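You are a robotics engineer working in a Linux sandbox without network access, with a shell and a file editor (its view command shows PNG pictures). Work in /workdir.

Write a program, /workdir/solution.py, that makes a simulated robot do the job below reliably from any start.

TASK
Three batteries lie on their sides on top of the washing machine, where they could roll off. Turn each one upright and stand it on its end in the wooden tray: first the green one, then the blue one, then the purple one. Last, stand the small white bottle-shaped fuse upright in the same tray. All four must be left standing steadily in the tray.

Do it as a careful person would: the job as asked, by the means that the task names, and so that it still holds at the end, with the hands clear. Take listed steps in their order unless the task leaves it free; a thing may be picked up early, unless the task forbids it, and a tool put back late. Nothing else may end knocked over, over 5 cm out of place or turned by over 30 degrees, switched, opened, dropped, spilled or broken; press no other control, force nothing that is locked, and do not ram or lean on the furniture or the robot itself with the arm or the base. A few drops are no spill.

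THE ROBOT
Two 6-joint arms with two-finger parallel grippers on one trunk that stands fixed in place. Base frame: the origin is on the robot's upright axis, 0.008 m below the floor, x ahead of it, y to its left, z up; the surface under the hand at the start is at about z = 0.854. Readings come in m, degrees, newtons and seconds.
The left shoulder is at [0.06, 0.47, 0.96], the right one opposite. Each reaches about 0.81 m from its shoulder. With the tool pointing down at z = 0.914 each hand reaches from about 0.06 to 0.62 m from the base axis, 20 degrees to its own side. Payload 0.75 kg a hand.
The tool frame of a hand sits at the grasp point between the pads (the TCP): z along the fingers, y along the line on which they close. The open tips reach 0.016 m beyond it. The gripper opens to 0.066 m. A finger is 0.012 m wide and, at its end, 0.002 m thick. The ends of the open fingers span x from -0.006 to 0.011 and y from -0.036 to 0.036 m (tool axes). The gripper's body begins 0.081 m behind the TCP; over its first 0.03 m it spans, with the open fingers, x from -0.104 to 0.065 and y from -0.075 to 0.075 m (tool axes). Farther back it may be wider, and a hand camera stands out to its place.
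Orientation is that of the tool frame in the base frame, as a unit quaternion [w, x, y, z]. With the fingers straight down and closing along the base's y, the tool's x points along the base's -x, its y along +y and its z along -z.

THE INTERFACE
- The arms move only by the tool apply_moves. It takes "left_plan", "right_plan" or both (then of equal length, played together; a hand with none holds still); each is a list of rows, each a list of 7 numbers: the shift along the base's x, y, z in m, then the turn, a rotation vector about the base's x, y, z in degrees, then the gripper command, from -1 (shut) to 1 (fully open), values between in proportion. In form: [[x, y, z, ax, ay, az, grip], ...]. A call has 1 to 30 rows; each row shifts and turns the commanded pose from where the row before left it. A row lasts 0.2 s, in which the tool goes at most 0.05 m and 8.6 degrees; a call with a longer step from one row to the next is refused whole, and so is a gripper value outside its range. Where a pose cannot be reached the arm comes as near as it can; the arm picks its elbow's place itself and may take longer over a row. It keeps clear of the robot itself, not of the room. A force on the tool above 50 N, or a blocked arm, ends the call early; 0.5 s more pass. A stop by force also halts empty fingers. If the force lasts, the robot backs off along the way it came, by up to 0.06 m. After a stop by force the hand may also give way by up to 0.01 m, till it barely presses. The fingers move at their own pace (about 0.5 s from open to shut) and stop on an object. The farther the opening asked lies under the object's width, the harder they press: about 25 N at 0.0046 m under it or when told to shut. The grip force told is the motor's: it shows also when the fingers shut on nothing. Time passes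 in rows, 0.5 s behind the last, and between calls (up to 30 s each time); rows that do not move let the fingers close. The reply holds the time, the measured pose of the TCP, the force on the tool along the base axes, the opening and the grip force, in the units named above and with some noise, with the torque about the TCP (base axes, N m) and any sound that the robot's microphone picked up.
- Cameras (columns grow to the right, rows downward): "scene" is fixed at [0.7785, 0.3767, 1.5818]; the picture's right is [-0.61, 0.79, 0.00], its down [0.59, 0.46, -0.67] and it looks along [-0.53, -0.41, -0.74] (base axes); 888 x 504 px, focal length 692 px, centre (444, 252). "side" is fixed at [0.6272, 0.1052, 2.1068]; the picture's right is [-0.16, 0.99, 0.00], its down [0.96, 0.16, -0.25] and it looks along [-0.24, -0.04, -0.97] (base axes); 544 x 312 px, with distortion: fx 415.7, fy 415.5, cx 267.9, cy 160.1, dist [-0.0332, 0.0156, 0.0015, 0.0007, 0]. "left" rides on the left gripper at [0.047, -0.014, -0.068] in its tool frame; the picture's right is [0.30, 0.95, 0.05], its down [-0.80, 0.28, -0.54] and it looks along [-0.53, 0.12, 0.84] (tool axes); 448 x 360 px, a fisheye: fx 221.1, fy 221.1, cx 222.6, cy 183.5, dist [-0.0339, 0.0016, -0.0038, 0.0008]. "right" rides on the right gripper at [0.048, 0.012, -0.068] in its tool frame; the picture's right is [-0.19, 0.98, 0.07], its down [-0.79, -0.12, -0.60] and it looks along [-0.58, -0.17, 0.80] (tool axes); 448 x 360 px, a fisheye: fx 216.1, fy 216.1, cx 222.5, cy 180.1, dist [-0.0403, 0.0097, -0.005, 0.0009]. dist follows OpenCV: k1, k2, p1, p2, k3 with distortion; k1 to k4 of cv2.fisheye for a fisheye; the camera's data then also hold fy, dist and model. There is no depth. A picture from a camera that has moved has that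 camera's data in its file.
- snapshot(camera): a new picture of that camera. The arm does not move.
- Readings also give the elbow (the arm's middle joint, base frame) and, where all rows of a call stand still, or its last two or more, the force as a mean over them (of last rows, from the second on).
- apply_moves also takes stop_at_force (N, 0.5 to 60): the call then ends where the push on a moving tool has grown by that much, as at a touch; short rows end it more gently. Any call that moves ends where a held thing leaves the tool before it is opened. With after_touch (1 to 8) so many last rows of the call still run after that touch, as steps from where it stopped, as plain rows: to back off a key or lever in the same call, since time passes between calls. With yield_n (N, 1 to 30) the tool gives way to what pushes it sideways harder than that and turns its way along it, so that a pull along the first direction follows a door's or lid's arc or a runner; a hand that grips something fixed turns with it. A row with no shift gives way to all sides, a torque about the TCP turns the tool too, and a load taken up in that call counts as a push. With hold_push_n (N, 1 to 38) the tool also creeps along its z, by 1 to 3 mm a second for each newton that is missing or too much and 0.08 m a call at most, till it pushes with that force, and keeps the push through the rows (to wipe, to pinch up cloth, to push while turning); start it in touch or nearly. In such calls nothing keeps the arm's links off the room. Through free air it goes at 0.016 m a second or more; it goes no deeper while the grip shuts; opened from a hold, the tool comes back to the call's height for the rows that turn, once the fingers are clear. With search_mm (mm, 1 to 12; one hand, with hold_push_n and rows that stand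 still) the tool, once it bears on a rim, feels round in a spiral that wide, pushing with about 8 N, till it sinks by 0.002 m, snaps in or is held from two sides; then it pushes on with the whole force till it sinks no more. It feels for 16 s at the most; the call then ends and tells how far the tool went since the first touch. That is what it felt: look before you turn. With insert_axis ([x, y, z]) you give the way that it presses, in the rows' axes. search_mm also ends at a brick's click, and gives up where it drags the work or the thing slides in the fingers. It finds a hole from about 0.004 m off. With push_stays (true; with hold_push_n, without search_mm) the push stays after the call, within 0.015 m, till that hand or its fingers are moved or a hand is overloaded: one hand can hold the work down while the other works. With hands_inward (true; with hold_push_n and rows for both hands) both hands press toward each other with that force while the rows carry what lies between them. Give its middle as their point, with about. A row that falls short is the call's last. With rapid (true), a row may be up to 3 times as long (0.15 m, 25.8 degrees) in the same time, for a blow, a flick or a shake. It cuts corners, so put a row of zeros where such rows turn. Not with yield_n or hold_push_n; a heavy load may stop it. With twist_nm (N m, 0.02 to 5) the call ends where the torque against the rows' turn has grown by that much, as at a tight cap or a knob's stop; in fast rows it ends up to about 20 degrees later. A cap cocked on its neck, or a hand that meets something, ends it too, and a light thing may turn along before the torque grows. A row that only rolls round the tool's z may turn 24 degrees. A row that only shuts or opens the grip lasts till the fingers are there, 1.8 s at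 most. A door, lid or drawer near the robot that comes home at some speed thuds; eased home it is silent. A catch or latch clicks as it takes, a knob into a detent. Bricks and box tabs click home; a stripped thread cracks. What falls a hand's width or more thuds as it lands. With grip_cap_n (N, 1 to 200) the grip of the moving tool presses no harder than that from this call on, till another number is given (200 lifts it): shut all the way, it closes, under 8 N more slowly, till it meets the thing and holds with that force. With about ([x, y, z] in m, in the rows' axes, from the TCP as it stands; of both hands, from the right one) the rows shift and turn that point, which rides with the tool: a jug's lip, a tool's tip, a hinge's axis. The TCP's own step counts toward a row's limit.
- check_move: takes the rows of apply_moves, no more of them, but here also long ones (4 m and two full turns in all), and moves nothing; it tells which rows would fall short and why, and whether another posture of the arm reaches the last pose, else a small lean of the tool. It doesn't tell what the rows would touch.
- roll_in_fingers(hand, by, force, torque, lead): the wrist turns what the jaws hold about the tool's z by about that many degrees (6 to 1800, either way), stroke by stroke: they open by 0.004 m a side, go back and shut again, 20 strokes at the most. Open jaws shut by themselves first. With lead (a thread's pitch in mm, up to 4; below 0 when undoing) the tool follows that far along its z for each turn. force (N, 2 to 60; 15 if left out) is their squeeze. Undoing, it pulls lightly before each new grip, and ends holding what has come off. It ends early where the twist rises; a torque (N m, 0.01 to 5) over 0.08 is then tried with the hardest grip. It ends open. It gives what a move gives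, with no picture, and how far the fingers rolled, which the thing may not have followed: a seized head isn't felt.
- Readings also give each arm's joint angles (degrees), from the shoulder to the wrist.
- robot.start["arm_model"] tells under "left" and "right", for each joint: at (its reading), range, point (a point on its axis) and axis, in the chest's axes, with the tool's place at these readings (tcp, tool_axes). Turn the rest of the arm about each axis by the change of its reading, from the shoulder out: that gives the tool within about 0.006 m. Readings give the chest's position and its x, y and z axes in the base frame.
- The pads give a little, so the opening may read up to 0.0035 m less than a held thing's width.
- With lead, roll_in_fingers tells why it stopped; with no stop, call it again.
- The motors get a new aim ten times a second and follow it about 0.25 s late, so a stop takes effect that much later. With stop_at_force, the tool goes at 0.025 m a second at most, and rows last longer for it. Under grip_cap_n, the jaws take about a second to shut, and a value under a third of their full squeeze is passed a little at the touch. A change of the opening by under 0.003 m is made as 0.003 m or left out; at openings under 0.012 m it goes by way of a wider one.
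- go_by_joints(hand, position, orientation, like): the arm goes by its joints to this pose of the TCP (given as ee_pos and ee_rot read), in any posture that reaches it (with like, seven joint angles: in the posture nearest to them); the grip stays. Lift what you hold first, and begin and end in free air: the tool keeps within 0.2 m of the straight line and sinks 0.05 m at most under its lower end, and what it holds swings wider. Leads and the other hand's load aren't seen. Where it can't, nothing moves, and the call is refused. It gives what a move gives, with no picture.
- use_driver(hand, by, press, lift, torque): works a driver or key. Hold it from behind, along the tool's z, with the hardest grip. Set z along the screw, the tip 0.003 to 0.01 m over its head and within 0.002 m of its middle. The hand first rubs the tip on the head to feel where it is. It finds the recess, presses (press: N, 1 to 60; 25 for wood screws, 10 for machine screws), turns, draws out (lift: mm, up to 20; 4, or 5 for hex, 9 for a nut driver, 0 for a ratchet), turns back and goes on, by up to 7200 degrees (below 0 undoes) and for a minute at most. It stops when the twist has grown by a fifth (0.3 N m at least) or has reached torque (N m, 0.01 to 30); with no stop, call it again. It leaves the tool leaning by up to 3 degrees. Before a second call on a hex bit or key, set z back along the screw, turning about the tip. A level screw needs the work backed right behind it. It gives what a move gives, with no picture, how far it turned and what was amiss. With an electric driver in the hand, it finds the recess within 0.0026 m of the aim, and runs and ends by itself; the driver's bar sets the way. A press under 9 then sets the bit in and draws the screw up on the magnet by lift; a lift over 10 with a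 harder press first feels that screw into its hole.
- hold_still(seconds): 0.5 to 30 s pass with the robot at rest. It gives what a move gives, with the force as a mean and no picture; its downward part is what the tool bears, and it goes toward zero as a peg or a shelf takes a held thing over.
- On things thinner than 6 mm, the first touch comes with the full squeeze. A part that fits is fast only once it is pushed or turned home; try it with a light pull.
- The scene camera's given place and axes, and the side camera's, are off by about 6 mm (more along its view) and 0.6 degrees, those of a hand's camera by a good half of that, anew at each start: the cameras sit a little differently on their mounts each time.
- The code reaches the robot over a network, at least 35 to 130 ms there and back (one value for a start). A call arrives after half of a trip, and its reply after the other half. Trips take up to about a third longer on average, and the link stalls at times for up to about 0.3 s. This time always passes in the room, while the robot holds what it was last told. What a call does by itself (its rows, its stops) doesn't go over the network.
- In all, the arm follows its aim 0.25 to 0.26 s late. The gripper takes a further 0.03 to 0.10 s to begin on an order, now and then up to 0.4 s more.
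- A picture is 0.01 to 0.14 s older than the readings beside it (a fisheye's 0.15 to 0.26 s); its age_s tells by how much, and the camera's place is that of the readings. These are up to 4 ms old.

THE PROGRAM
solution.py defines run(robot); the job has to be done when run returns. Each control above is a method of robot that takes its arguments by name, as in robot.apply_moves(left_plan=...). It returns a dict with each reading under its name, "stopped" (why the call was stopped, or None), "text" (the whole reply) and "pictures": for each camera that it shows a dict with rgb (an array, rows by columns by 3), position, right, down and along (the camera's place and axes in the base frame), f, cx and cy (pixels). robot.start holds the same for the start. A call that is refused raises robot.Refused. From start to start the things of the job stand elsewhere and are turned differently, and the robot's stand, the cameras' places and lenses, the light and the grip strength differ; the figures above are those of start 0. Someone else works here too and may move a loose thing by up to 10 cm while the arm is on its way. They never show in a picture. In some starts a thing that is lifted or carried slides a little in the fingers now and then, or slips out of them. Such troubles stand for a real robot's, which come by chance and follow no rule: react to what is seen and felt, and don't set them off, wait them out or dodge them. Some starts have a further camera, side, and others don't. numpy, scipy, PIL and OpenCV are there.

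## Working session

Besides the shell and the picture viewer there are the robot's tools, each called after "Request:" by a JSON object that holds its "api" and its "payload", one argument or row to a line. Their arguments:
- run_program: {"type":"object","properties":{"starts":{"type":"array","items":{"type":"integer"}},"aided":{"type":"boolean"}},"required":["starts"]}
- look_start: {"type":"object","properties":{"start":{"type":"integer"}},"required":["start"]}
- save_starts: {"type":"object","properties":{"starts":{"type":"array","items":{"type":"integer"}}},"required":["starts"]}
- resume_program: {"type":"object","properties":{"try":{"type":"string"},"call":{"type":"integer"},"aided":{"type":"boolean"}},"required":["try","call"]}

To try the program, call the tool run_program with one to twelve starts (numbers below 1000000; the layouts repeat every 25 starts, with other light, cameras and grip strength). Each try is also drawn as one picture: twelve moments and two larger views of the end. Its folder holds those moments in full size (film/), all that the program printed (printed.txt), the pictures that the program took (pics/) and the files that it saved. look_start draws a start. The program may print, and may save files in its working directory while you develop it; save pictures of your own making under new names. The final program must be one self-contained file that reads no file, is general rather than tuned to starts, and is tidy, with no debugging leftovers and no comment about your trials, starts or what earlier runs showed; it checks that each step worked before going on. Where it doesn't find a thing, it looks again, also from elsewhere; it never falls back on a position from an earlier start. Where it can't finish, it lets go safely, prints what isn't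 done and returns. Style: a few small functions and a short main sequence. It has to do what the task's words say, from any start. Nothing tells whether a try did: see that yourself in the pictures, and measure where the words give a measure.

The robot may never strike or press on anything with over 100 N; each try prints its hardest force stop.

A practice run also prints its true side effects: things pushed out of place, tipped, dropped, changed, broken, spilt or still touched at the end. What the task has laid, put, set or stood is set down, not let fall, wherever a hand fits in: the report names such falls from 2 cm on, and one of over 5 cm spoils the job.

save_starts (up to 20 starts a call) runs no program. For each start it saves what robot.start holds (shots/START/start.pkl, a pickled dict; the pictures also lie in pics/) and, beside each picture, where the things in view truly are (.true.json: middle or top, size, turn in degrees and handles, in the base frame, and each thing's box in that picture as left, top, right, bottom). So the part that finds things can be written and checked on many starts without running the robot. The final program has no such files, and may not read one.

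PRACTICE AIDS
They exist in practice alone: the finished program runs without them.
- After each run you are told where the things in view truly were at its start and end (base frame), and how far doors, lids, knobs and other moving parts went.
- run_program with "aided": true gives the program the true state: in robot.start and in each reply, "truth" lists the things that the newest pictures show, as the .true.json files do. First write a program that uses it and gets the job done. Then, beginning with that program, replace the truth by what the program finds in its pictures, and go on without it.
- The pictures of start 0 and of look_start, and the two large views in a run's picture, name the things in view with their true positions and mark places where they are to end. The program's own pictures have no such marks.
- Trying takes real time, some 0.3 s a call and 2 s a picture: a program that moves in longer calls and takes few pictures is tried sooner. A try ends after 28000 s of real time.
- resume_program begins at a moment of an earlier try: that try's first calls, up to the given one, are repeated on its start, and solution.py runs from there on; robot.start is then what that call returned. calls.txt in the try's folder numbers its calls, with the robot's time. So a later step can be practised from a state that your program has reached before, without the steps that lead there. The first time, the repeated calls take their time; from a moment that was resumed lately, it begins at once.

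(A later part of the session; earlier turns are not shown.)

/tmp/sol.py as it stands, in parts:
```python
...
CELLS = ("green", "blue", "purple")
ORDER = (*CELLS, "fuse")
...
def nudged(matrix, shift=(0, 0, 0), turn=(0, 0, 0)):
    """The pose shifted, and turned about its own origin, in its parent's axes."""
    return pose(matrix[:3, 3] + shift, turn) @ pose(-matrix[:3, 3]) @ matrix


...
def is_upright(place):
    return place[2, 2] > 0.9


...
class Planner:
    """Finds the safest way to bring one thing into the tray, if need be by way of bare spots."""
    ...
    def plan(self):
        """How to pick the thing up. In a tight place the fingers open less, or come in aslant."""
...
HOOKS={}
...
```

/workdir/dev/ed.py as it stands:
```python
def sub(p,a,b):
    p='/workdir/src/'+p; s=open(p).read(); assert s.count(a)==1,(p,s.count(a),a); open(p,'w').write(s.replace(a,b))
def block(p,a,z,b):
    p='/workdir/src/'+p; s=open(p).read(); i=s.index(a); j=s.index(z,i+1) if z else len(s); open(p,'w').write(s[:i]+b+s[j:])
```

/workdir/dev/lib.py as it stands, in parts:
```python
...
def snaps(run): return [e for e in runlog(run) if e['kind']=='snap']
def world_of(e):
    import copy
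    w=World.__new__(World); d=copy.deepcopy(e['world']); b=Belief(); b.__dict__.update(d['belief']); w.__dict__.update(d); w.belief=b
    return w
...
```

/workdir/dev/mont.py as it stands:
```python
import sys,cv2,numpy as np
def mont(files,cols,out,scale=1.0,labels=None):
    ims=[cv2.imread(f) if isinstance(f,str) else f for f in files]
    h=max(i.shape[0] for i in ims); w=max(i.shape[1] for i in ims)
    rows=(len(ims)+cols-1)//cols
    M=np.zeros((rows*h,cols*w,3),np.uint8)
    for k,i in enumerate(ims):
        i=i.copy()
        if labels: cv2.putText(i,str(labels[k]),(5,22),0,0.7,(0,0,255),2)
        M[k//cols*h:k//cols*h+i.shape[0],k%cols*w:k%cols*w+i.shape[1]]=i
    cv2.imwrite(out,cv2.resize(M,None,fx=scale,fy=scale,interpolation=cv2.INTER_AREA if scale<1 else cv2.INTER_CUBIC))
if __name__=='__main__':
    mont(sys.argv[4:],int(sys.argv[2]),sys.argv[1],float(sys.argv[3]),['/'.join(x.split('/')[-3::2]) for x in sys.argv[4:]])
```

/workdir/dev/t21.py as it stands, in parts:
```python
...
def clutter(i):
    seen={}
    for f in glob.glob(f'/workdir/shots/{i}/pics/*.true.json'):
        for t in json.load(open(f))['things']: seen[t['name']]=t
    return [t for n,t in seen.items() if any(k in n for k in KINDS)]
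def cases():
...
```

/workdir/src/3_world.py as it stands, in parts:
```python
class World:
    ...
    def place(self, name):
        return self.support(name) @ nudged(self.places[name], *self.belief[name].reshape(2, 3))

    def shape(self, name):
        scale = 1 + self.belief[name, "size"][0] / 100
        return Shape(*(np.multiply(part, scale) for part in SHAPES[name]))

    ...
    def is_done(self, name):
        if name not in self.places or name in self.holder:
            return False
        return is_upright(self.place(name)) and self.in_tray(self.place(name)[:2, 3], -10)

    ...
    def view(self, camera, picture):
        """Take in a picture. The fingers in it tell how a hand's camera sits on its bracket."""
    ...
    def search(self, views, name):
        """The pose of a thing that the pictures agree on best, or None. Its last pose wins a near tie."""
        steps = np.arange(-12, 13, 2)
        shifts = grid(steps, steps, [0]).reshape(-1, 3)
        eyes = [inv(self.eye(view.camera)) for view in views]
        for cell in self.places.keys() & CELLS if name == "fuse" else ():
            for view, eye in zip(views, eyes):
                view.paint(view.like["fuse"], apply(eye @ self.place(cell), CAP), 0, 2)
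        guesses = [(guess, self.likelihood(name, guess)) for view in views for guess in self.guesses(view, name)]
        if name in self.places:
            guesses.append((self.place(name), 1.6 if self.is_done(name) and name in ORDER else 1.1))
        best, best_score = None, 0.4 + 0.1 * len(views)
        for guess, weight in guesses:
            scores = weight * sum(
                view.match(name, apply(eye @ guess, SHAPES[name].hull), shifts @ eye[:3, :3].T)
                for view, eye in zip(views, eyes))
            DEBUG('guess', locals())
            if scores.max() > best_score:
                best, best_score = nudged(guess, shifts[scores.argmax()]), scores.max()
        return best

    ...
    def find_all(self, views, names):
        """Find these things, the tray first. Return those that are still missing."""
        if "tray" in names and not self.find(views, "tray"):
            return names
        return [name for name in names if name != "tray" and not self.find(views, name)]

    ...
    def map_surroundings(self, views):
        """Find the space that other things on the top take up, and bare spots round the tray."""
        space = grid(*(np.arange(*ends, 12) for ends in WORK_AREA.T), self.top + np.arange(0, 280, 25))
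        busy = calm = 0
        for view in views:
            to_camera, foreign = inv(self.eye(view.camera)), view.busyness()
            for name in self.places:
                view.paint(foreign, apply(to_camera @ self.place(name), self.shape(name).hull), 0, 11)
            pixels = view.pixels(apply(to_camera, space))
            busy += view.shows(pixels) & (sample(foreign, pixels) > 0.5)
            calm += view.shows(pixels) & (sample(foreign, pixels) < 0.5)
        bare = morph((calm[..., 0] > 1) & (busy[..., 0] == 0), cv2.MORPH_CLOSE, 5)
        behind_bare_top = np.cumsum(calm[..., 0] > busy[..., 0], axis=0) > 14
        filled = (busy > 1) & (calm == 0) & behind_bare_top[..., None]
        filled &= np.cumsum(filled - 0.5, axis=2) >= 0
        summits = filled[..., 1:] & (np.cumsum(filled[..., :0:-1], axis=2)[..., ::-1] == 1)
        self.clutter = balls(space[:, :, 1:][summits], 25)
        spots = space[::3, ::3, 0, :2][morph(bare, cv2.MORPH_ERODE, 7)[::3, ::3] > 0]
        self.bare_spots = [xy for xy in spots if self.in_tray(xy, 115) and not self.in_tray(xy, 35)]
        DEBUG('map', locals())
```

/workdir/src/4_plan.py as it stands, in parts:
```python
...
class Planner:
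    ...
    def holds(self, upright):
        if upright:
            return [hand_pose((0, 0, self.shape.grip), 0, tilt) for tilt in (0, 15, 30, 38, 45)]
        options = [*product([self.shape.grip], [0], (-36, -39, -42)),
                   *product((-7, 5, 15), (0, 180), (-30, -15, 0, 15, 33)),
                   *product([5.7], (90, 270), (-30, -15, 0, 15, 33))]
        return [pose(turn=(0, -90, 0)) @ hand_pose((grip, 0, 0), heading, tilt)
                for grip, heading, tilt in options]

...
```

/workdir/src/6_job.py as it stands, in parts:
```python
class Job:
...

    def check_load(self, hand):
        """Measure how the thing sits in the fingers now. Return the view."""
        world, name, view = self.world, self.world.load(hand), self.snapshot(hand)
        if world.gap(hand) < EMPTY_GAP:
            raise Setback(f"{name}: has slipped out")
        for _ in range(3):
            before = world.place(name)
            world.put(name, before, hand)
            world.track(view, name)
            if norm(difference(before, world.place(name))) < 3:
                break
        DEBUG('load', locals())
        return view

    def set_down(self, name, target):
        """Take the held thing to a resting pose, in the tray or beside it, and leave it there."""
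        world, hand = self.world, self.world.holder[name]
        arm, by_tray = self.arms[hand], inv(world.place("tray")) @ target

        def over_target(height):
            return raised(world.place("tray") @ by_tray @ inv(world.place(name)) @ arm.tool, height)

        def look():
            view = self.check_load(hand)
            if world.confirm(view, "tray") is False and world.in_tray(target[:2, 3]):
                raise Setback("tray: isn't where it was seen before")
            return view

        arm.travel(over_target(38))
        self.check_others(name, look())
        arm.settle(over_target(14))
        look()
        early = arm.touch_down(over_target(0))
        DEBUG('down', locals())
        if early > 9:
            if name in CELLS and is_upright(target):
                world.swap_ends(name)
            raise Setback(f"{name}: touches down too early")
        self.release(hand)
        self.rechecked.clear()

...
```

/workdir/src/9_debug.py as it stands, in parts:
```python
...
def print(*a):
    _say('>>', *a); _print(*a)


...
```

View /workdir/pics/b.png

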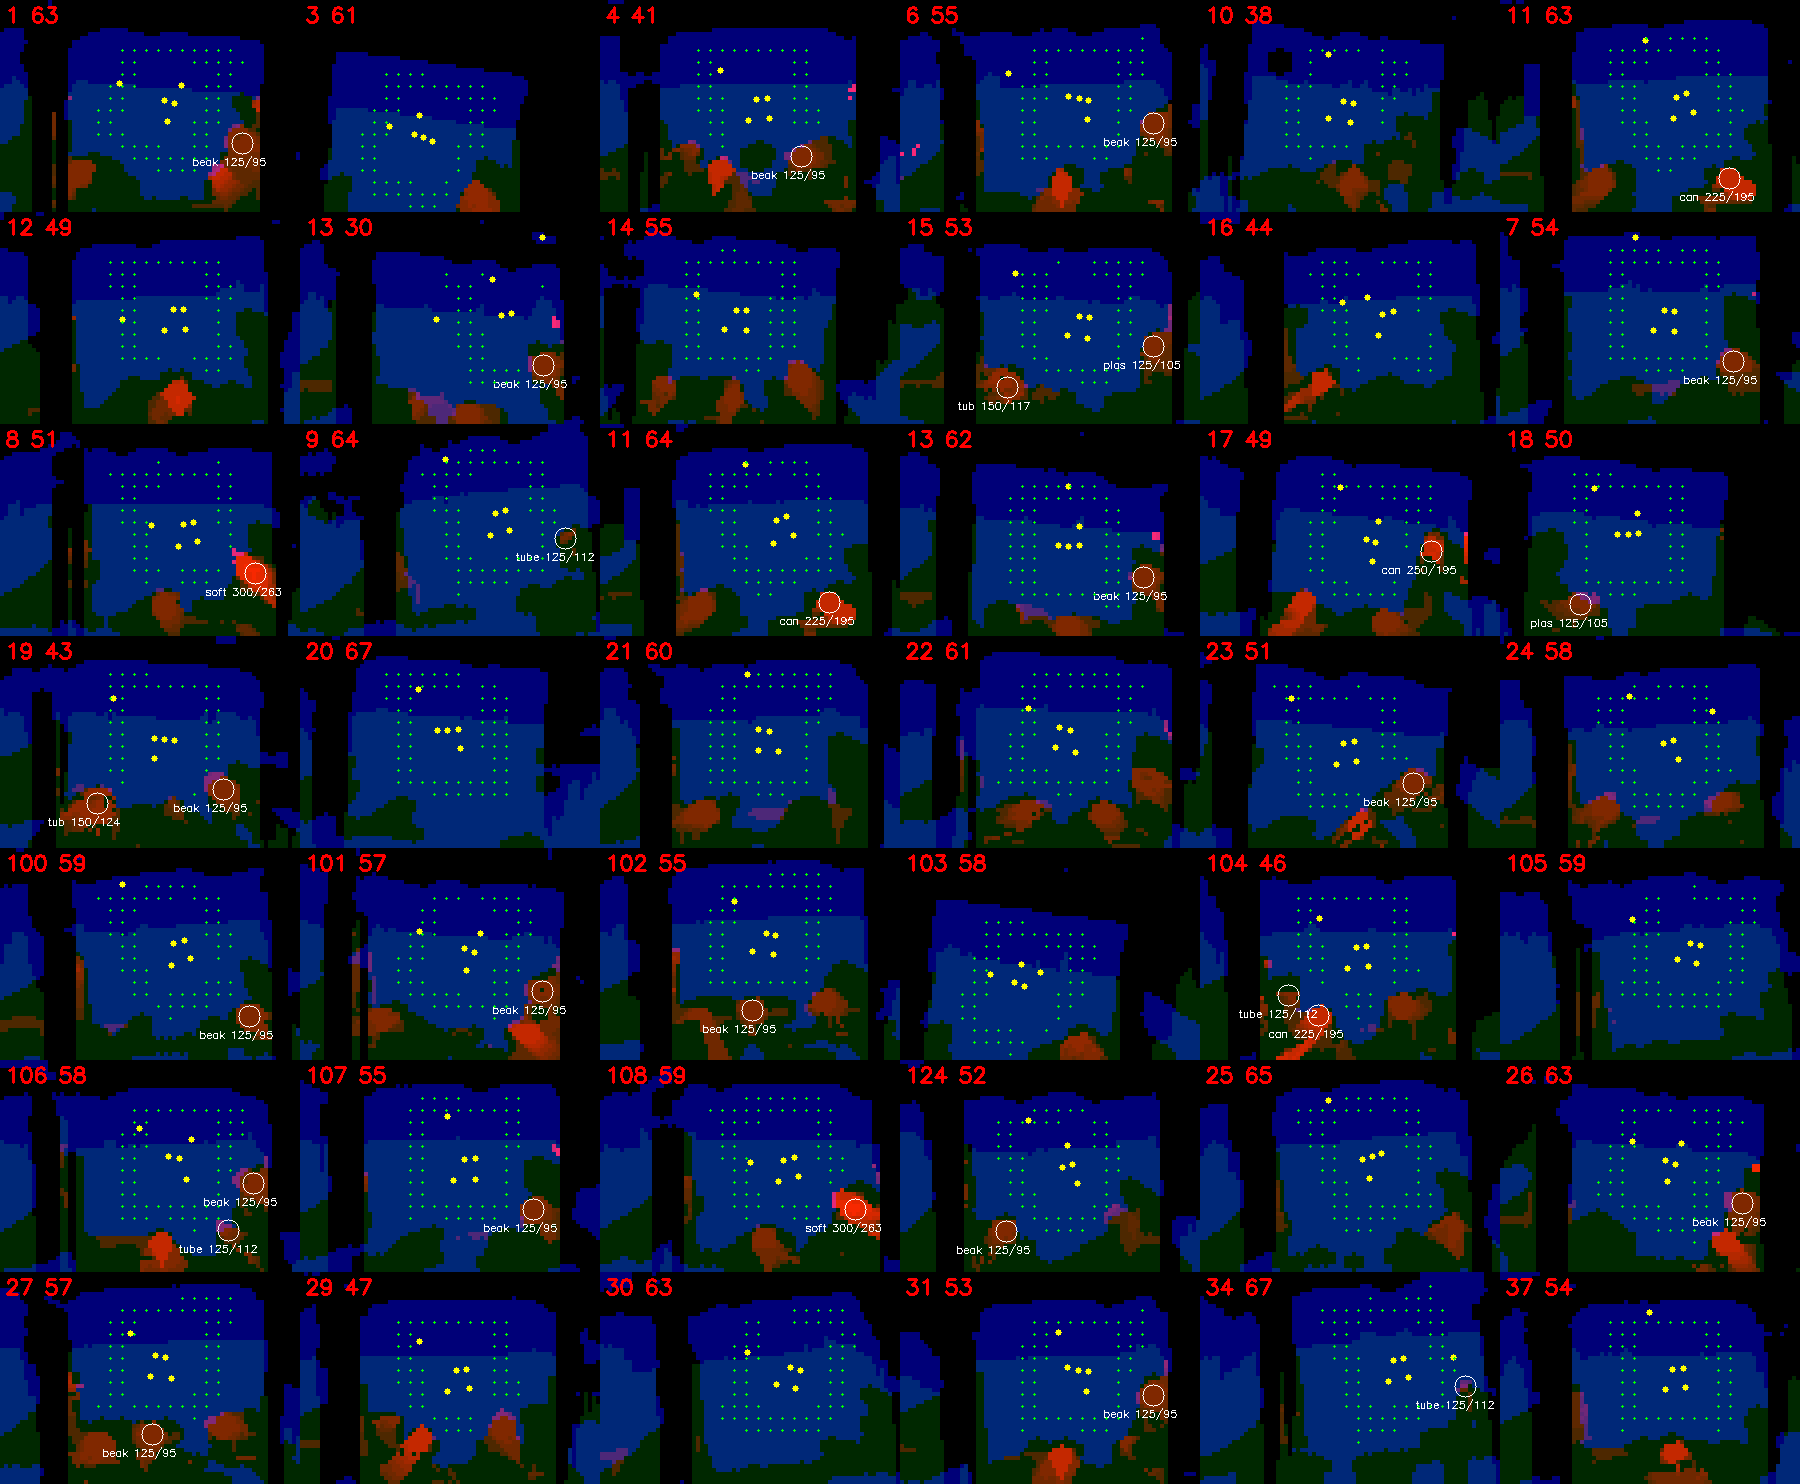

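View /workdir/pics/a.png

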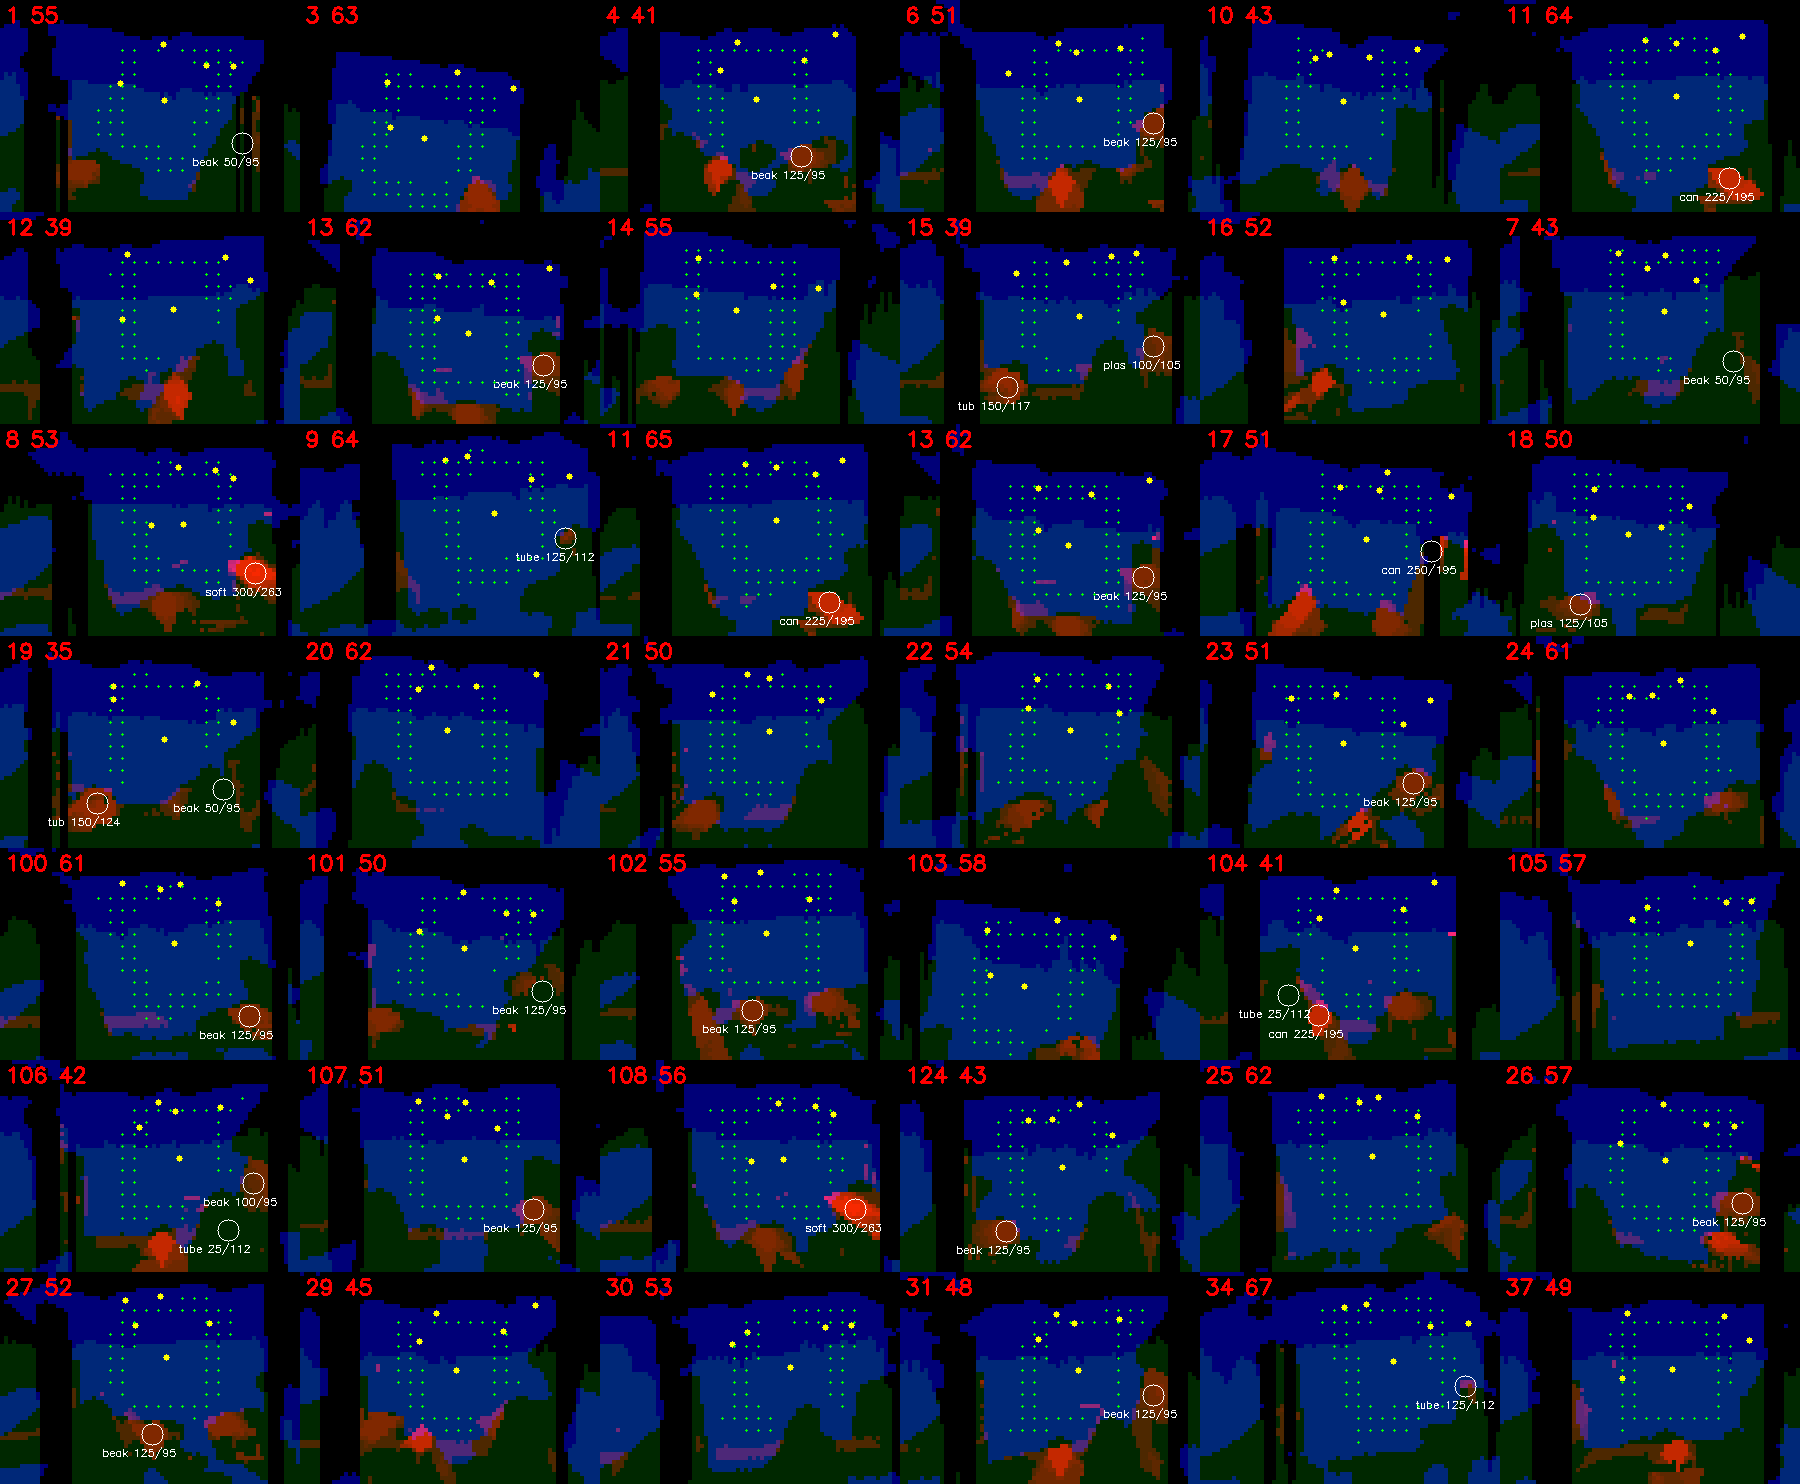

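```bash
cd /workdir/dev && python3 - <<'E'
from ed import *
sub('3_world.py','''behind_bare_top = np.cumsum(calm[..., 0] > busy[..., 0], axis=0) > 14
''','''behind_bare_top = cv2.blur(np.float32(calm > busy)[..., 0], (5, 1)).cumsum(axis=0) > 15
''')
E
cat > t24.py <<'E'
from t21 import *
P={}; HOOKS['plan']=lambda l:P.update(c=l['total'].min())
for n,(run,i,k,S,e) in enumerate(cases()):
    if k!=14 or n//2%2!=int(sys.argv[1]): continue
    w=world_of(e); V=[w.view(x['camera'],x['picture']) for x in S]; o=[]
    for new in (0,1):
        if new: w.map_surroundings(V)
        c=[]
        for m in ORDER:
            try: Planner(w,m).plan()
            except Setback: pass
            c.append(P['c'])
        o.append(np.array(c))
    s=''
    for t in clutter(i):
        c=w.clutter; d=norm(c[:,:2]-np.array(t['centre'][:2])*1000,axis=1)
        s+=' %s %.0f/%.0f'%(t['name'].split()[-1],np.max(c[d<45,2]+c[d<45,3]-w.top,initial=0),t['size'][2]*1000)
    print(run,*o,s,flush=True)
E
(python3 t24.py 0 > /tmp/a0 & python3 t24.py 1 > /tmp/a1; wait); cat /tmp/a0 /tmp/a1
```

```text
009_start1 [ 11.7   8.4   8.7  10.4] [ 13.7   8.4   8.7  10.4]  beaker 125/95
009_start4 [ 11.3   7.2  11.1  12.1] [ 11.3   7.2  11.2  12.1]  beaker 125/95
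010_start10 [  8.8  21.5   9.5  11.0] [  8.8  22.9   9.5  11.0] 
010_start12 [ 13.0   7.8   7.6  13.7] [  6.7   7.8   7.6  13.7] 
010_start14 [ 10.5   9.7   8.3   9.1] [ 10.5   9.7   8.3   9.1] 
010_start16 [ 10.4  10.7   6.6  10.8] [ 10.4  10.7   6.6  10.8] 
010_start8 [  7.2   6.9   9.6  12.9] [  7.2   6.9   9.6  12.9]  softener 300/263
011_start11 [  6.8   9.1   8.1   8.2] [  6.8   9.1   8.1   8.2]  can 225/195
011_start17 [  9.1   8.3  12.7  12.1] [  9.1   8.3  15.6  12.1]  can 250/195
011_start19 [ 10.3  13.4   8.4  13.2] [ 11.0  13.4   8.1  13.2]  beaker 125/95 tub 150/124
011_start21 [ 11.8   8.4   9.1   9.6] [ 11.8   8.4   9.1   9.6] 
011_start23 [ 13.3  12.9   9.5  10.8] [ 13.3  13.4   9.5  10.8]  beaker 125/95
012_start100 [  7.9   8.2   9.2   8.3] [  7.9   8.2   9.2   8.3]  beaker 125/95
012_start102 [  7.3   8.1   7.3  10.4] [  7.3   8.1   7.3  10.4]  beaker 125/95
012_start104 [ 11.4   7.2  11.0  12.1] [ 11.5   7.2  11.3  12.1]  tube 125/112 can 225/195
012_start106 [ 13.4   9.9  10.8  10.1] [ 13.8   9.9  10.8  10.1]  beaker 125/95 tube 125/112
012_start108 [  7.2   6.9   9.5  13.5] [  7.2   6.9   9.5  13.5]  softener 300/263
013_start25 [  7.9   8.3   9.3   8.3] [  7.9   8.3   9.3   8.3] 
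013_start27 [  7.3   8.1   7.3  10.4] [  7.3   8.1   7.3  10.4]  beaker 125/95
013_start30 [ 12.9   7.1   9.1   9.9] [ 12.9   7.1   9.1   9.9] 
013_start34 [  8.3  11.4   8.5   8.8] [  8.3  11.5   8.5   8.8]  tube 125/112
009_start3 [ 13.5  17.2  20.8  13.2] [ 13.5  17.2  12.1  13.2] 
009_start6 [ 13.3   9.6   8.9  11.1] [ 13.9   9.6   8.9  11.1]  beaker 125/95
010_start11 [  6.8   9.1   8.1   8.2] [  6.8   9.1   8.1   8.2]  can 225/195
010_start13 [ 12.4   8.3   9.9  20.4] [ 12.4   8.3   9.9  20.4]  beaker 125/95
010_start15 [  9.8   8.4   9.1   9.8] [  9.8   8.4   9.1   9.8]  plasters 125/105 tub 150/117
010_start7 [ 14.0  11.2  10.9  10.6] [ 14.4  11.2  11.0  10.6]  beaker 125/95
010_start9 [  8.3  11.4   8.5   8.8] [  8.3  11.6   8.5   8.8]  tube 125/112
011_start13 [ 12.5   9.7   9.7  20.4] [ 12.5  14.5   9.7  20.4]  beaker 125/95
011_start18 [  9.8  13.5  13.8  10.2] [  9.8  13.5  14.8  10.2]  plasters 125/105
011_start20 [ 11.2   8.0  11.9  10.7] [ 11.2   8.0  11.9  10.7] 
011_start22 [  7.7   9.0   8.5  10.7] [ 11.6   9.0   8.5  10.7] 
011_start24 [  8.0  10.2  10.6  10.4] [  8.0  10.2  10.6  10.4] 
012_start101 [ 13.0   8.5   8.7  10.4] [ 12.0   8.5   8.7  10.6]  beaker 125/95
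012_start103 [ 13.4  16.7  12.1  13.3] [ 13.5  17.2  12.1  13.3] 
012_start105 [ 12.7   7.1   9.1   9.9] [ 12.7   7.1   9.1   9.9] 
012_start107 [ 13.9  11.3  10.9  10.7] [ 13.9  11.3  10.9  10.7]  beaker 125/95
012_start124 [  8.0  10.2  10.8  10.5] [  8.1  10.3  10.8  10.5]  beaker 125/95
013_start26 [ 11.7   8.5   8.7  10.4] [ 13.3   8.5   8.7  10.4]  beaker 125/95
013_start29 [ 11.6   7.2  11.1  12.0] [ 11.6   7.2  11.2  12.0] 
013_start31 [ 13.4   9.9   8.9  10.1] [ 13.6   9.9   8.9  10.1]  beaker 125/95
013_start37 [  6.7   7.8   7.6  13.5] [  6.7   7.8   7.6  13.8] 
```

```bash
cd /workdir/dev && cat > t25.py <<'E'
from lib import *
# things believed done: raw score of last pose vs. best other, and fits
G=[];F=[]
HOOKS['guess']=lambda l:G.append((l['name'],nudged(l['guess'],l['shifts'][l['scores'].argmax()]),l['scores'].max(),l['weight']))
HOOKS['fit']=lambda l:F.append((l['name'],l['good'].sum(),l['shown'].sum()))
runs=sorted(x.split('/')[-1] for a in sys.argv[2:] for x in glob.glob('/workdir/runs/'+a))
for run in runs[int(sys.argv[1])::2]:
    S=snaps(run); i=[k for k,e in enumerate(S) if e['camera']=='scene' and e['where']=='survey'][-1]
    w=world_of(S[i]); V=[w.view(x['camera'],x['picture']) for x in S[i:i+len(w.mounts)]]; G.clear(); F.clear()
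    last={n:w.place(n) for n in ORDER}
    miss=w.find_all(V,[n for n in('tray',*ORDER) if n not in w.holder]); s=''
    for n in ORDER:
        g=[x for x in G if x[0]==n]
        if g[-1][3]<1.2: continue
        ly=max([x[2]/x[3] for x in g if not is_upright(x[1]) and norm(x[1][:2,3]-last[n][:2,3])<45],default=0)
        ot=max([x[2] for x in g if norm(x[1][:2,3]-last[n][:2,3])>=45],default=0)
        s+=' | %s %.1f/%.1f/%.1f d%.0f %s'%(n[0],g[-1][2]/g[-1][3],ly,ot,norm(w.place(n)[:2,3]-last[n][:2,3]),','.join('%d'%(10*a//b) if b>13 else '-' for m,a,b in F if m==n))
    print(run[:3],run[9:],s,flush=True)
E
(python3 t25.py 0 '01[0-3]_*' > /tmp/b0 & python3 t25.py 1 '01[0-3]_*' > /tmp/b1; wait); cat /tmp/b0 /tmp/b1
```

```text
010 10  | g 1.5/0.7/0.7 d2 3,3,7,4 | b 1.2/0.8/0.5 d1 4,0,7,5 | p 1.3/1.0/0.0 d1 0,5,6,6 | f 2.9/1.3/1.0 d4 7,8,6,7
010 12  | g 1.2/0.0/0.7 d1 4,0,3,7 | b 1.0/0.7/0.7 d0 1,0,7,6 | p 1.4/0.7/0.7 d1 4,0,6,6 | f 2.5/1.6/0.7 d4 6,9,8,5
010 14  | g 1.8/1.0/0.5 d0 7,2,2,7 | b 1.0/1.0/0.0 d2 4,0,6,5 | p 1.2/1.0/0.0 d1 3,0,6,6 | f 3.0/2.3/1.6 d4 6,9,8,8
010 16  | g 1.6/0.7/0.7 d0 8,0,3,7 | b 1.6/0.9/0.8 d0 7,0,7,5 | p 1.6/0.7/0.9 d0 7,0,7,5 | f 2.8/1.6/0.7 d3 6,8,8,6
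010 8  | g 1.8/0.8/0.7 d1 5,6,3,7 | b 1.6/0.7/0.0 d0 6,6,5,4 | p 2.0/1.2/0.7 d0 6,6,6,6 | f 3.0/1.6/1.2 d1 6,7,6,6
011 11  | g 1.7/1.0/0.7 d2 5,5,6,7 | b 1.5/0.7/0.7 d0 6,3,6,7 | p 1.5/0.9/0.0 d0 6,1,6,7 | f 2.9/2.1/1.5 d4 6,7,7,5
011 17  | g 2.0/1.3/0.7 d0 7,0,7,6 | b 1.5/1.0/0.0 d0 7,0,6,6 | p 1.5/0.7/0.7 d0 7,0,6,6 | f 2.7/2.0/1.3 d3 9,9,6,8
011 19  | g 1.3/1.0/0.5 d0 5,4,2,6 | b 0.9/0.9/0.5 d1 5,0,5,6 | p 1.2/0.7/0.7 d1 2,3,6,5 | f 2.6/1.7/0.8 d2 8,8,7,8
011 21  | g 1.3/1.0/0.0 d0 5,0,5,7 | b 1.1/1.0/0.5 d0 3,0,7,6 | p 1.3/0.9/0.0 d0 2,0,7,7 | f 2.7/1.9/0.8 d1 6,9,6,7
011 23  | g 2.3/1.0/0.5 d0 8,0,7,8 | b 1.6/0.7/0.7 d0 7,0,6,7 | p 1.5/1.0/0.0 d0 6,0,6,7 | f 2.8/1.9/0.5 d3 6,8,9,5
012 100  | g 1.8/0.8/0.7 d0 4,0,7,7 | b 1.5/0.7/0.7 d0 6,0,6,6 | p 1.7/0.8/0.9 d0 6,0,6,7 | f 2.8/1.7/0.9 d2 7,7,7,7
012 102  | g 2.3/1.2/0.7 d0 7,0,7,7 | b 1.5/0.9/0.0 d0 7,0,7,6 | p 2.1/1.2/0.0 d0 7,0,8,7 | f 3.0/1.6/0.6 d2 6,8,7,7
012 104  | g 1.0/0.9/0.6 d0 0,0,3,8 | b 0.9/1.0/0.0 d0 0,0,6,6 | p 0.8/0.7/0.7 d0 0,0,6,3 | f 2.4/1.4/0.7 d3 5,9,4,9
012 106  | g 2.0/0.9/0.7 d1 4,3,8,7 | b 1.9/0.7/1.0 d0 7,0,7,7 | p 1.9/1.0/0.7 d0 7,1,7,7 | f 2.9/1.9/0.7 d2 6,8,6,7
012 108  | g 1.7/0.7/0.7 d0 3,5,3,6 | b 1.4/0.7/0.0 d0 5,4,7,3 | p 2.0/1.0/0.7 d0 7,4,6,6 | f 2.8/1.7/1.1 d3 7,8,7,7
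013 25  | g 2.4/1.0/0.7 d0 8,0,7,7 | b 1.7/1.0/0.5 d0 4,0,8,7 | p 2.2/0.9/0.0 d0 7,0,7,7 | f 2.5/1.6/1.0 d1 7,10,9,4
013 27  | g 1.3/0.7/0.7 d1 1,0,8,7 | b 0.9/0.9/0.5 d1 0,0,7,5 | p 1.0/0.9/0.0 d1 1,0,7,6 | f 2.5/1.5/0.6 d1 6,4,5,7
013 30  | g 1.5/0.7/0.7 d0 0,0,8,8 | b 0.9/0.0/1.0 d0 0,0,7,7 | p 1.2/0.7/0.7 d1 0,0,7,7 | f 3.0/1.7/0.8 d3 8,8,6,7
013 34  | g 1.5/1.0/0.5 d0 7,0,3,6 | b 1.3/0.7/0.7 d0 5,0,7,5 | p 1.3/0.7/0.6 d0 4,0,7,3 | f 2.1/1.9/0.9 d2 7,10,7,8
010 11  | g 2.1/1.2/0.2 d0 6,5,6,8 | b 1.2/1.0/0.0 d0 5,0,5,6 | p 1.7/0.9/0.0 d0 7,2,6,7 | f 2.9/1.9/1.3 d4 7,7,6,7
010 13  | g 1.6/0.8/1.0 d0 6,0,7,7
010 15  | g 1.3/0.0/0.7 d1 1,0,6,6 | b 0.8/0.0/0.8 d2 2,0,5,6 | p 1.4/0.7/0.7 d0 2,0,7,7 | f 3.0/2.1/0.9 d2 7,9,8,9
010 7  | g 1.3/0.0/0.7 d0 2,0,7,7 | b 0.9/0.3/0.7 d0 5,0,2,5 | p 1.1/0.6/0.7 d1 2,0,6,5 | f 2.7/2.0/0.7 d2 7,10,6,8
010 9  | g 1.8/0.8/0.7 d0 6,0,3,6 | b 1.5/0.8/0.7 d0 8,0,8,2 | p 1.7/0.8/0.7 d0 6,0,7,5 | f 2.7/1.9/0.8 d1 7,9,7,7
011 13  | g 1.4/1.0/0.4 d1 6,0,6,7 | b 1.1/0.6/0.7 d0 7,0,6,2 | p 1.4/0.8/0.8 d0 7,0,6,5 | f 2.3/1.8/1.1 d3 6,10,7,7
011 18  | g 2.0/1.0/0.7 d0 7,0,6,7 | b 1.1/0.9/0.0 d0 5,0,5,5 | p 1.5/0.9/0.5 d0 7,0,6,7 | f 2.8/1.9/0.5 d2 6,9,6,6
011 20  | g 1.8/1.0/0.0 d0 6,6,6,4 | b 1.3/0.9/0.4 d0 5,4,6,6 | p 2.1/1.6/0.0 d0 6,5,7,6 | f 2.9/1.8/1.1 d3 8,7,8,6
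011 22  | g 2.2/0.8/0.7 d0 5,0,8,8 | b 1.6/0.7/1.0 d0 5,0,8,6 | p 1.5/0.7/1.0 d1 5,0,7,6 | f 3.3/2.0/0.9 d1 7,8,6,6
011 24  | g 1.8/0.9/0.7 d0 7,0,6,7 | b 1.7/1.0/0.6 d0 7,0,6,7 | p 1.6/1.0/0.0 d3 7,0,7,6
012 101  | g 2.2/1.0/0.7 d0 8,0,7,8 | b 1.7/1.0/0.7 d0 7,0,7,7 | p 1.4/0.7/0.4 d0 7,0,7,8 | f 2.9/1.9/1.0 d2 6,10,7,7
012 103  | g 1.9/0.6/0.7 d0 7,0,6,8 | b 1.6/1.0/0.0 d0 7,0,6,7 | p 1.7/1.0/0.0 d0 7,0,5,7 | f 2.9/1.9/1.0 d2 7,10,6,9
012 105  | g 2.1/0.9/0.7 d0 8,0,8,7 | b 1.7/0.8/1.0 d0 8,0,8,6 | p 1.8/0.9/0.7 d0 5,0,8,6 | f 2.7/1.5/1.0 d1 6,10,6,7
012 107  | g 1.1/0.0/0.7 d1 3,0,2,7 | b 0.9/0.0/0.7 d2 4,0,6,2 | p 1.2/1.0/0.0 d1 6,0,6,7 | f 2.8/1.7/1.0 d1 8,8,7,7
012 124  | g 1.9/0.7/0.7 d2 3,5,7,7 | b 1.2/1.0/0.0 d1 1,1,7,7 | p 1.4/1.0/0.0 d1 4,1,6,6 | f 2.5/1.7/0.9 d4 7,9,6,7
013 26  | g 2.2/1.0/0.7 d0 7,1,6,7 | b 1.5/1.0/0.0 d0 7,0,6,7 | p 1.8/1.0/0.0 d0 7,0,6,7 | f 1.6/3.0/0.8 d14 2,6,2,3
013 29  | g 2.2/0.9/0.6 d0 7,4,2,7 | b 1.5/0.7/0.7 d0 5,4,6,6 | p 2.0/1.1/0.0 d0 5,3,6,7 | f 0.9/0.9/1.3 d45 6,8,6,7
013 31  | g 1.8/0.8/0.7 d3 5,0,7,7 | b 1.5/0.7/1.0 d3 6,0,7,7 | p 1.3/0.6/0.7 d3 2,0,7,7 | f 2.5/1.5/0.8 d1 6,9,7,5
013 37  | g 1.9/1.0/0.7 d0 8,4,2,7 | b 1.5/0.8/0.7 d0 6,4,7,2 | p 2.2/1.2/0.7 d0 7,2,7,7 | f 3.2/1.8/1.1 d2 6,8,7,7
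```

```bash
cd /workdir/dev && python3 - <<'E'
from ed import *
sub('3_world.py','1.6 if self.is_done(name) and name in ORDER else 1.1','1.6 if name in CELLS and self.is_done(name) else 1.1')
sub('4_plan.py','*product((-7, 5, 15), (0, 180)','*product((-7, 5, self.shape.grip + 1), (0, 180)')
import glob,re,collections
C=collections.Counter()
for f in sorted(glob.glob('/workdir/runs/01[0-3]_*/trace.txt')):
    L=open(f).read().split('\n'); prev=None
    for k,l in enumerate(L):
        if 'check_load' in l and l[0]=='#':
            m=re.findall(r'(gre|blu|pur|fus) (\d+)/(\d+)',l); kind='set' if 'set_down' in l else 'first'
            r='none' if not m else 'ok' if int(m[0][1])>=.55*int(m[0][2]) else 'FAIL'
            C[kind,m[0][0]=='fus' if m else None,r]+=1
            v=[float(x) for x in re.findall(r'-?\d+\.\d',L[k+1])[:4]]
            big=kind=='set' and prev and (abs(v[0]-prev[0])+abs(v[2]-prev[2])>3.5 or abs((v[3]-prev[3]+180)%360-180)>5)
            if r=='FAIL' or big or (r=='none' and kind=='set'): print(f[14:27],l[:70],prev,v)
            prev=v
print(C)
E
```

```text
010_start10/t #62 t=271 right set_down/check_load fus 7/29 [3.5, 0.1, 18.1, -153.4] [3.5, 0.1, 18.1, -153.4]
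010_start11/t #32 t=134 left set_down/check_load blu 17/28 blu 21/26 [16.0, -0.2, 20.9, -122.4] [10.2, 0.2, 19.7, -123.5]
010_start11/t #46 t=174 left set_down/check_load blu 18/33 [16.5, 0.1, 22.9, -122.9] [16.5, 0.1, 22.9, -122.9]
010_start12/t #32 t=133 left set_down/check_load blu 21/24 blu 23/24 [13.6, -0.1, 19.6, -121.4] [7.9, -0.0, 17.7, -121.2]
010_start12/t #37 t=140 left check_load blu 8/25 [7.9, -0.0, 17.7, -121.2] [7.9, -0.0, 17.7, -121.3]
010_start12/t #38 t=148 left set_down/check_load blu 32/33 blu 32/32 [7.9, -0.0, 17.7, -121.3] [13.5, -0.2, 19.0, -120.1]
010_start12/t #60 t=253 right set_down/check_load fus 10/30 [3.6, 0.0, 16.3, -137.7] [3.6, 0.0, 16.2, -137.5]
010_start13/t #87 t=270 left set_down/check_load blu 20/24 blu 21/25 [2.8, 0.1, 18.8, -121.6] [0.4, 0.3, 20.4, -126.6]
010_start14/t #22 t=90 right set_down/check_load gre 14/29 [14.1, 0.1, 20.5, -121.6] [14.1, 0.1, 20.5, -121.7]
010_start14/t #52 t=228 right set_down/check_load fus 4/26 [2.5, 0.0, 15.6, -151.6] [2.5, 0.0, 15.6, -151.7]
010_start15/t #53 t=220 left set_down/check_load fus 17/32 [5.0, 0.1, 17.3, -142.1] [5.0, 0.1, 17.3, -142.1]
010_start16/t #61 t=250 left set_down/check_load fus 13/24 [2.2, 0.1, 16.4, -151.5] [2.2, 0.1, 16.4, -151.5]
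010_start16/t #62 t=254 left set_down/check_load fus 10/29 [2.2, 0.1, 16.4, -151.5] [2.2, 0.1, 16.4, -151.5]
010_start7/tr #51 t=241 left set_down/check_load [-13.3, 0.0, 14.9, 105.0] [-13.3, -0.0, 14.9, 105.0]
010_start7/tr #73 t=339 left set_down/check_load fus 4/27 [4.1, -0.0, 16.3, -150.6] [4.2, -0.0, 16.2, -150.5]
010_start8/tr #42 t=168 left set_down/check_load pur 13/29 [13.5, -0.0, 19.5, -121.5] [13.5, -0.0, 19.5, -121.5]
010_start8/tr #50 t=202 left check_load fus 10/31 [13.5, -0.0, 19.5, -121.5] [2.7, -0.0, 15.6, -142.2]
010_start8/tr #52 t=208 left set_down/check_load fus 14/30 [1.7, -0.0, 16.3, -143.1] [1.7, -0.0, 16.3, -143.1]
010_start9/tr #76 t=328 left set_down/check_load fus 14/26 [2.5, -0.0, 16.7, -166.3] [2.5, -0.0, 16.7, -166.3]
010_start9/tr #77 t=333 left set_down/check_load fus 5/26 [2.5, -0.0, 16.7, -166.3] [2.5, -0.0, 16.7, -166.3]
011_start11/t #75 t=240 left set_down/check_load fus 16/30 [2.1, 0.0, 17.5, -151.1] [2.2, 0.0, 17.5, -151.1]
011_start13/t #82 t=289 left set_down/check_load fus 7/29 [2.2, -0.0, 15.0, -142.4] [2.3, -0.0, 15.0, -142.3]
011_start17/t #68 t=238 left set_down/check_load fus 13/26 [0.5, 0.1, 16.7, -154.1] [0.6, 0.1, 16.6, -153.9]
011_start18/t #82 t=284 right set_down/check_load fus 13/29 [2.5, -0.1, 16.9, -153.2] [2.5, -0.1, 16.9, -153.2]
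011_start19/t #82 t=291 left set_down/check_load fus 9/32 [5.9, -0.0, 18.7, -145.3] [5.9, -0.0, 18.7, -145.3]
011_start20/t #103 t=359 right set_down/check_load fus 10/26 [3.3, -0.1, 16.7, -153.4] [3.4, -0.1, 16.6, -153.3]
011_start21/t #68 t=239 left set_down/check_load fus 7/26 [1.8, 0.0, 16.1, -151.7] [1.9, 0.0, 16.0, -151.4]
011_start22/t #64 t=215 left check_load fus 9/23 [12.7, -0.0, 21.0, -128.1] [2.7, 0.0, 16.3, -142.3]
011_start22/t #68 t=228 left set_down/check_load fus 11/27 [2.6, -0.0, 16.9, -142.4] [2.6, -0.0, 17.0, -142.4]
011_start23/t #96 t=339 right set_down/check_load fus 3/24 [2.6, -0.0, 17.8, -151.0] [2.7, -0.0, 17.7, -150.9]
012_start100/ #65 t=227 left set_down/check_load fus 10/26 [-0.3, -0.0, 15.5, -151.9] [-0.3, -0.0, 15.5, -151.9]
012_start102/ #69 t=252 left set_down/check_load pur 26/27 pur 26/26 [11.5, 0.1, 21.3, -132.8] [9.1, -0.2, 23.0, -136.1]
012_start102/ #85 t=293 right set_down/check_load fus 13/27 [4.0, 0.1, 17.6, -152.1] [4.0, 0.1, 17.6, -152.1]
012_start103/ #43 t=157 right set_down/check_load [-4.5, 0.1, 17.0, -58.4] [-4.5, 0.1, 17.0, -58.4]
012_start103/ #46 t=160 right set_down/check_load [-4.5, 0.1, 17.0, -58.4] [-4.5, 0.1, 17.0, -58.4]
012_start103/ #98 t=343 right set_down/check_load fus 13/31 [3.1, -0.1, 16.2, -135.7] [3.0, -0.1, 16.3, -135.8]
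012_start104/ #78 t=283 right set_down/check_load fus 5/30 [2.9, -0.0, 16.9, -150.6] [2.9, -0.0, 16.9, -150.6]
012_start105/ #62 t=210 left set_down/check_load fus 14/27 [1.6, 0.1, 16.7, -151.1] [1.6, 0.1, 16.7, -151.1]
012_start105/ #65 t=215 left set_down/check_load fus 13/29 [1.6, 0.1, 16.7, -151.1] [1.6, 0.1, 16.7, -151.1]
012_start106/ #78 t=284 left set_down/check_load fus 5/27 [2.4, 0.1, 16.8, -151.7] [2.4, 0.1, 16.8, -151.6]
012_start107/ #23 t=97 left set_down/check_load gre 12/19 gre 13/15 gre 12/15 [-2.9, -0.0, 15.7, -56.7] [-1.7, -0.2, 18.4, -46.2]
012_start107/ #26 t=102 left set_down/check_load gre 13/18 gre 16/18 gre 16/18 [-1.7, -0.2, 18.4, -46.2] [-3.3, -0.1, 16.3, -55.5]
012_start107/ #62 t=258 left set_down/check_load [-13.4, -0.0, 15.1, 105.6] [-13.4, -0.0, 15.1, 105.6]
012_start107/ #65 t=264 left set_down/check_load [-13.4, -0.0, 15.1, 105.6] [-13.4, -0.0, 15.1, 105.6]
012_start107/ #91 t=355 left set_down/check_load fus 15/30 [4.7, 0.1, 16.3, -149.3] [4.7, 0.1, 16.3, -149.3]
012_start108/ #65 t=225 left set_down/check_load fus 14/31 [3.0, 0.1, 15.9, -142.7] [3.0, 0.1, 15.9, -142.8]
012_start124/ #81 t=272 right set_down/check_load fus 15/28 [4.8, -0.1, 17.3, -143.0] [4.9, -0.1, 17.1, -142.8]
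013_start25/t #60 t=212 left set_down/check_load pur 25/26 pur 25/26 [10.9, -0.2, 20.4, -132.6] [7.9, -0.5, 21.5, -136.9]
013_start25/t #86 t=292 left set_down/check_load [14.7, -0.1, 17.8, -121.2] [14.7, -0.1, 17.9, -121.3]
013_start26/t #97 t=368 right set_down/check_load fus 12/25 [17.9, -0.0, 16.1, -121.2] [17.9, -0.0, 16.1, -121.2]
013_start26/t #100 t=374 right set_down/check_load fus 4/15 [17.9, -0.0, 16.1, -121.2] [17.9, -0.0, 16.1, -121.2]
013_start27/t #74 t=284 left set_down/check_load pur 36/39 [0.2, 5.6, 12.6, -173.2] [0.7, 5.5, 12.6, 61.6]
013_start27/t #77 t=289 left set_down/check_load pur 35/39 [0.7, 5.5, 12.6, 61.6] [0.5, 5.3, 13.2, 37.2]
013_start31/t #118 t=414 left set_down/check_load fus 26/27 fus 27/27 [14.2, 0.0, 18.5, -120.7] [13.2, -0.1, 20.8, -126.7]
013_start31/t #121 t=419 left set_down/check_load fus 15/22 fus 17/22 [13.2, -0.1, 20.8, -126.7] [6.9, 0.1, 17.5, -123.4]
013_start34/t #158 t=517 left set_down/check_load fus 7/15 [13.6, -0.2, 17.4, -122.3] [13.6, -0.2, 17.4, -122.3]
013_start37/t #39 t=156 left set_down/check_load [5.2, -0.1, 9.2, -58.3] [5.2, -0.1, 9.2, -58.3]
013_start37/t #107 t=381 right set_down/check_load [17.1, -0.2, 16.1, -120.6] [17.2, -0.2, 16.0, -120.5]
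Counter({('set', False, 'ok'): 298, ('first', False, 'ok'): 152, ('first', True, 'ok'): 46, ('set', True, 'ok'): 46, ('set', True, 'FAIL'): 32, ('first', None, 'none'): 11, ('set', None, 'none'): 8, ('set', False, 'FAIL'): 3, ('first', True, 'FAIL'): 2, ('first', False, 'FAIL'): 1})
```

```bash
cd /workdir/dev && cat zoom.py; python3 zoom.py fuse 6 012_start100:65 012_start102:85 012_start103:98 012_start104:78 012_start105:62 012_start105:65 012_start106:78 012_start107:91 012_start108:65 012_start124:81 013_start26:97 013_start26:100 013_start31:118 013_start31:121 011_start23:96 011_start13:82 011_start22:64 011_start19:82
```

```text
from lib import *
# zoom.py name cols RUN:idx ...   raw crops round a thing
name=sys.argv[1]; ims=[]; C={}
for a in sys.argv[3:]:
    r,i,name=(a.split(':')+[sys.argv[1]])[:3]
    if r not in C: C[r]=snaps(r)
    e=C[r][int(i)]; w=world_of(e); v=w.view(e['camera'],e['picture'])
    if name not in w.places: w=world_of(C[r][6]); w.reading=world_of(e).reading
    c=(inv(w.eye(v.camera))@w.place(name))[:3,3]; p=v.pixels(c); h=max(14,int(45*v.focal/norm(c))); k=130/h
    M=np.array([[k,0,130-k*p[0]],[0,k,130-k*p[1]]]); im=cv2.warpAffine(np.ascontiguousarray(e['picture']['rgb'][...,::-1]),M,(260,260),flags=cv2.INTER_CUBIC)
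    im=np.uint8(255*(im/255)**float(os.environ.get('G',1)))
    hull=apply(inv(w.eye(v.camera))@w.place(name),w.shape(name).hull)
    for q in v.pixels(v.outline(name,hull)[0]@hull)[::2]: cv2.circle(im,tuple(np.int32((M[:,:2]@q+M[:,2])*8).tolist()),6,(0,0,255),-1,cv2.LINE_AA,3)
    ims.append(im)
mont(ims,int(sys.argv[2]),'/workdir/pics/a.png',1,[a[9:] for a in sys.argv[3:]])
```

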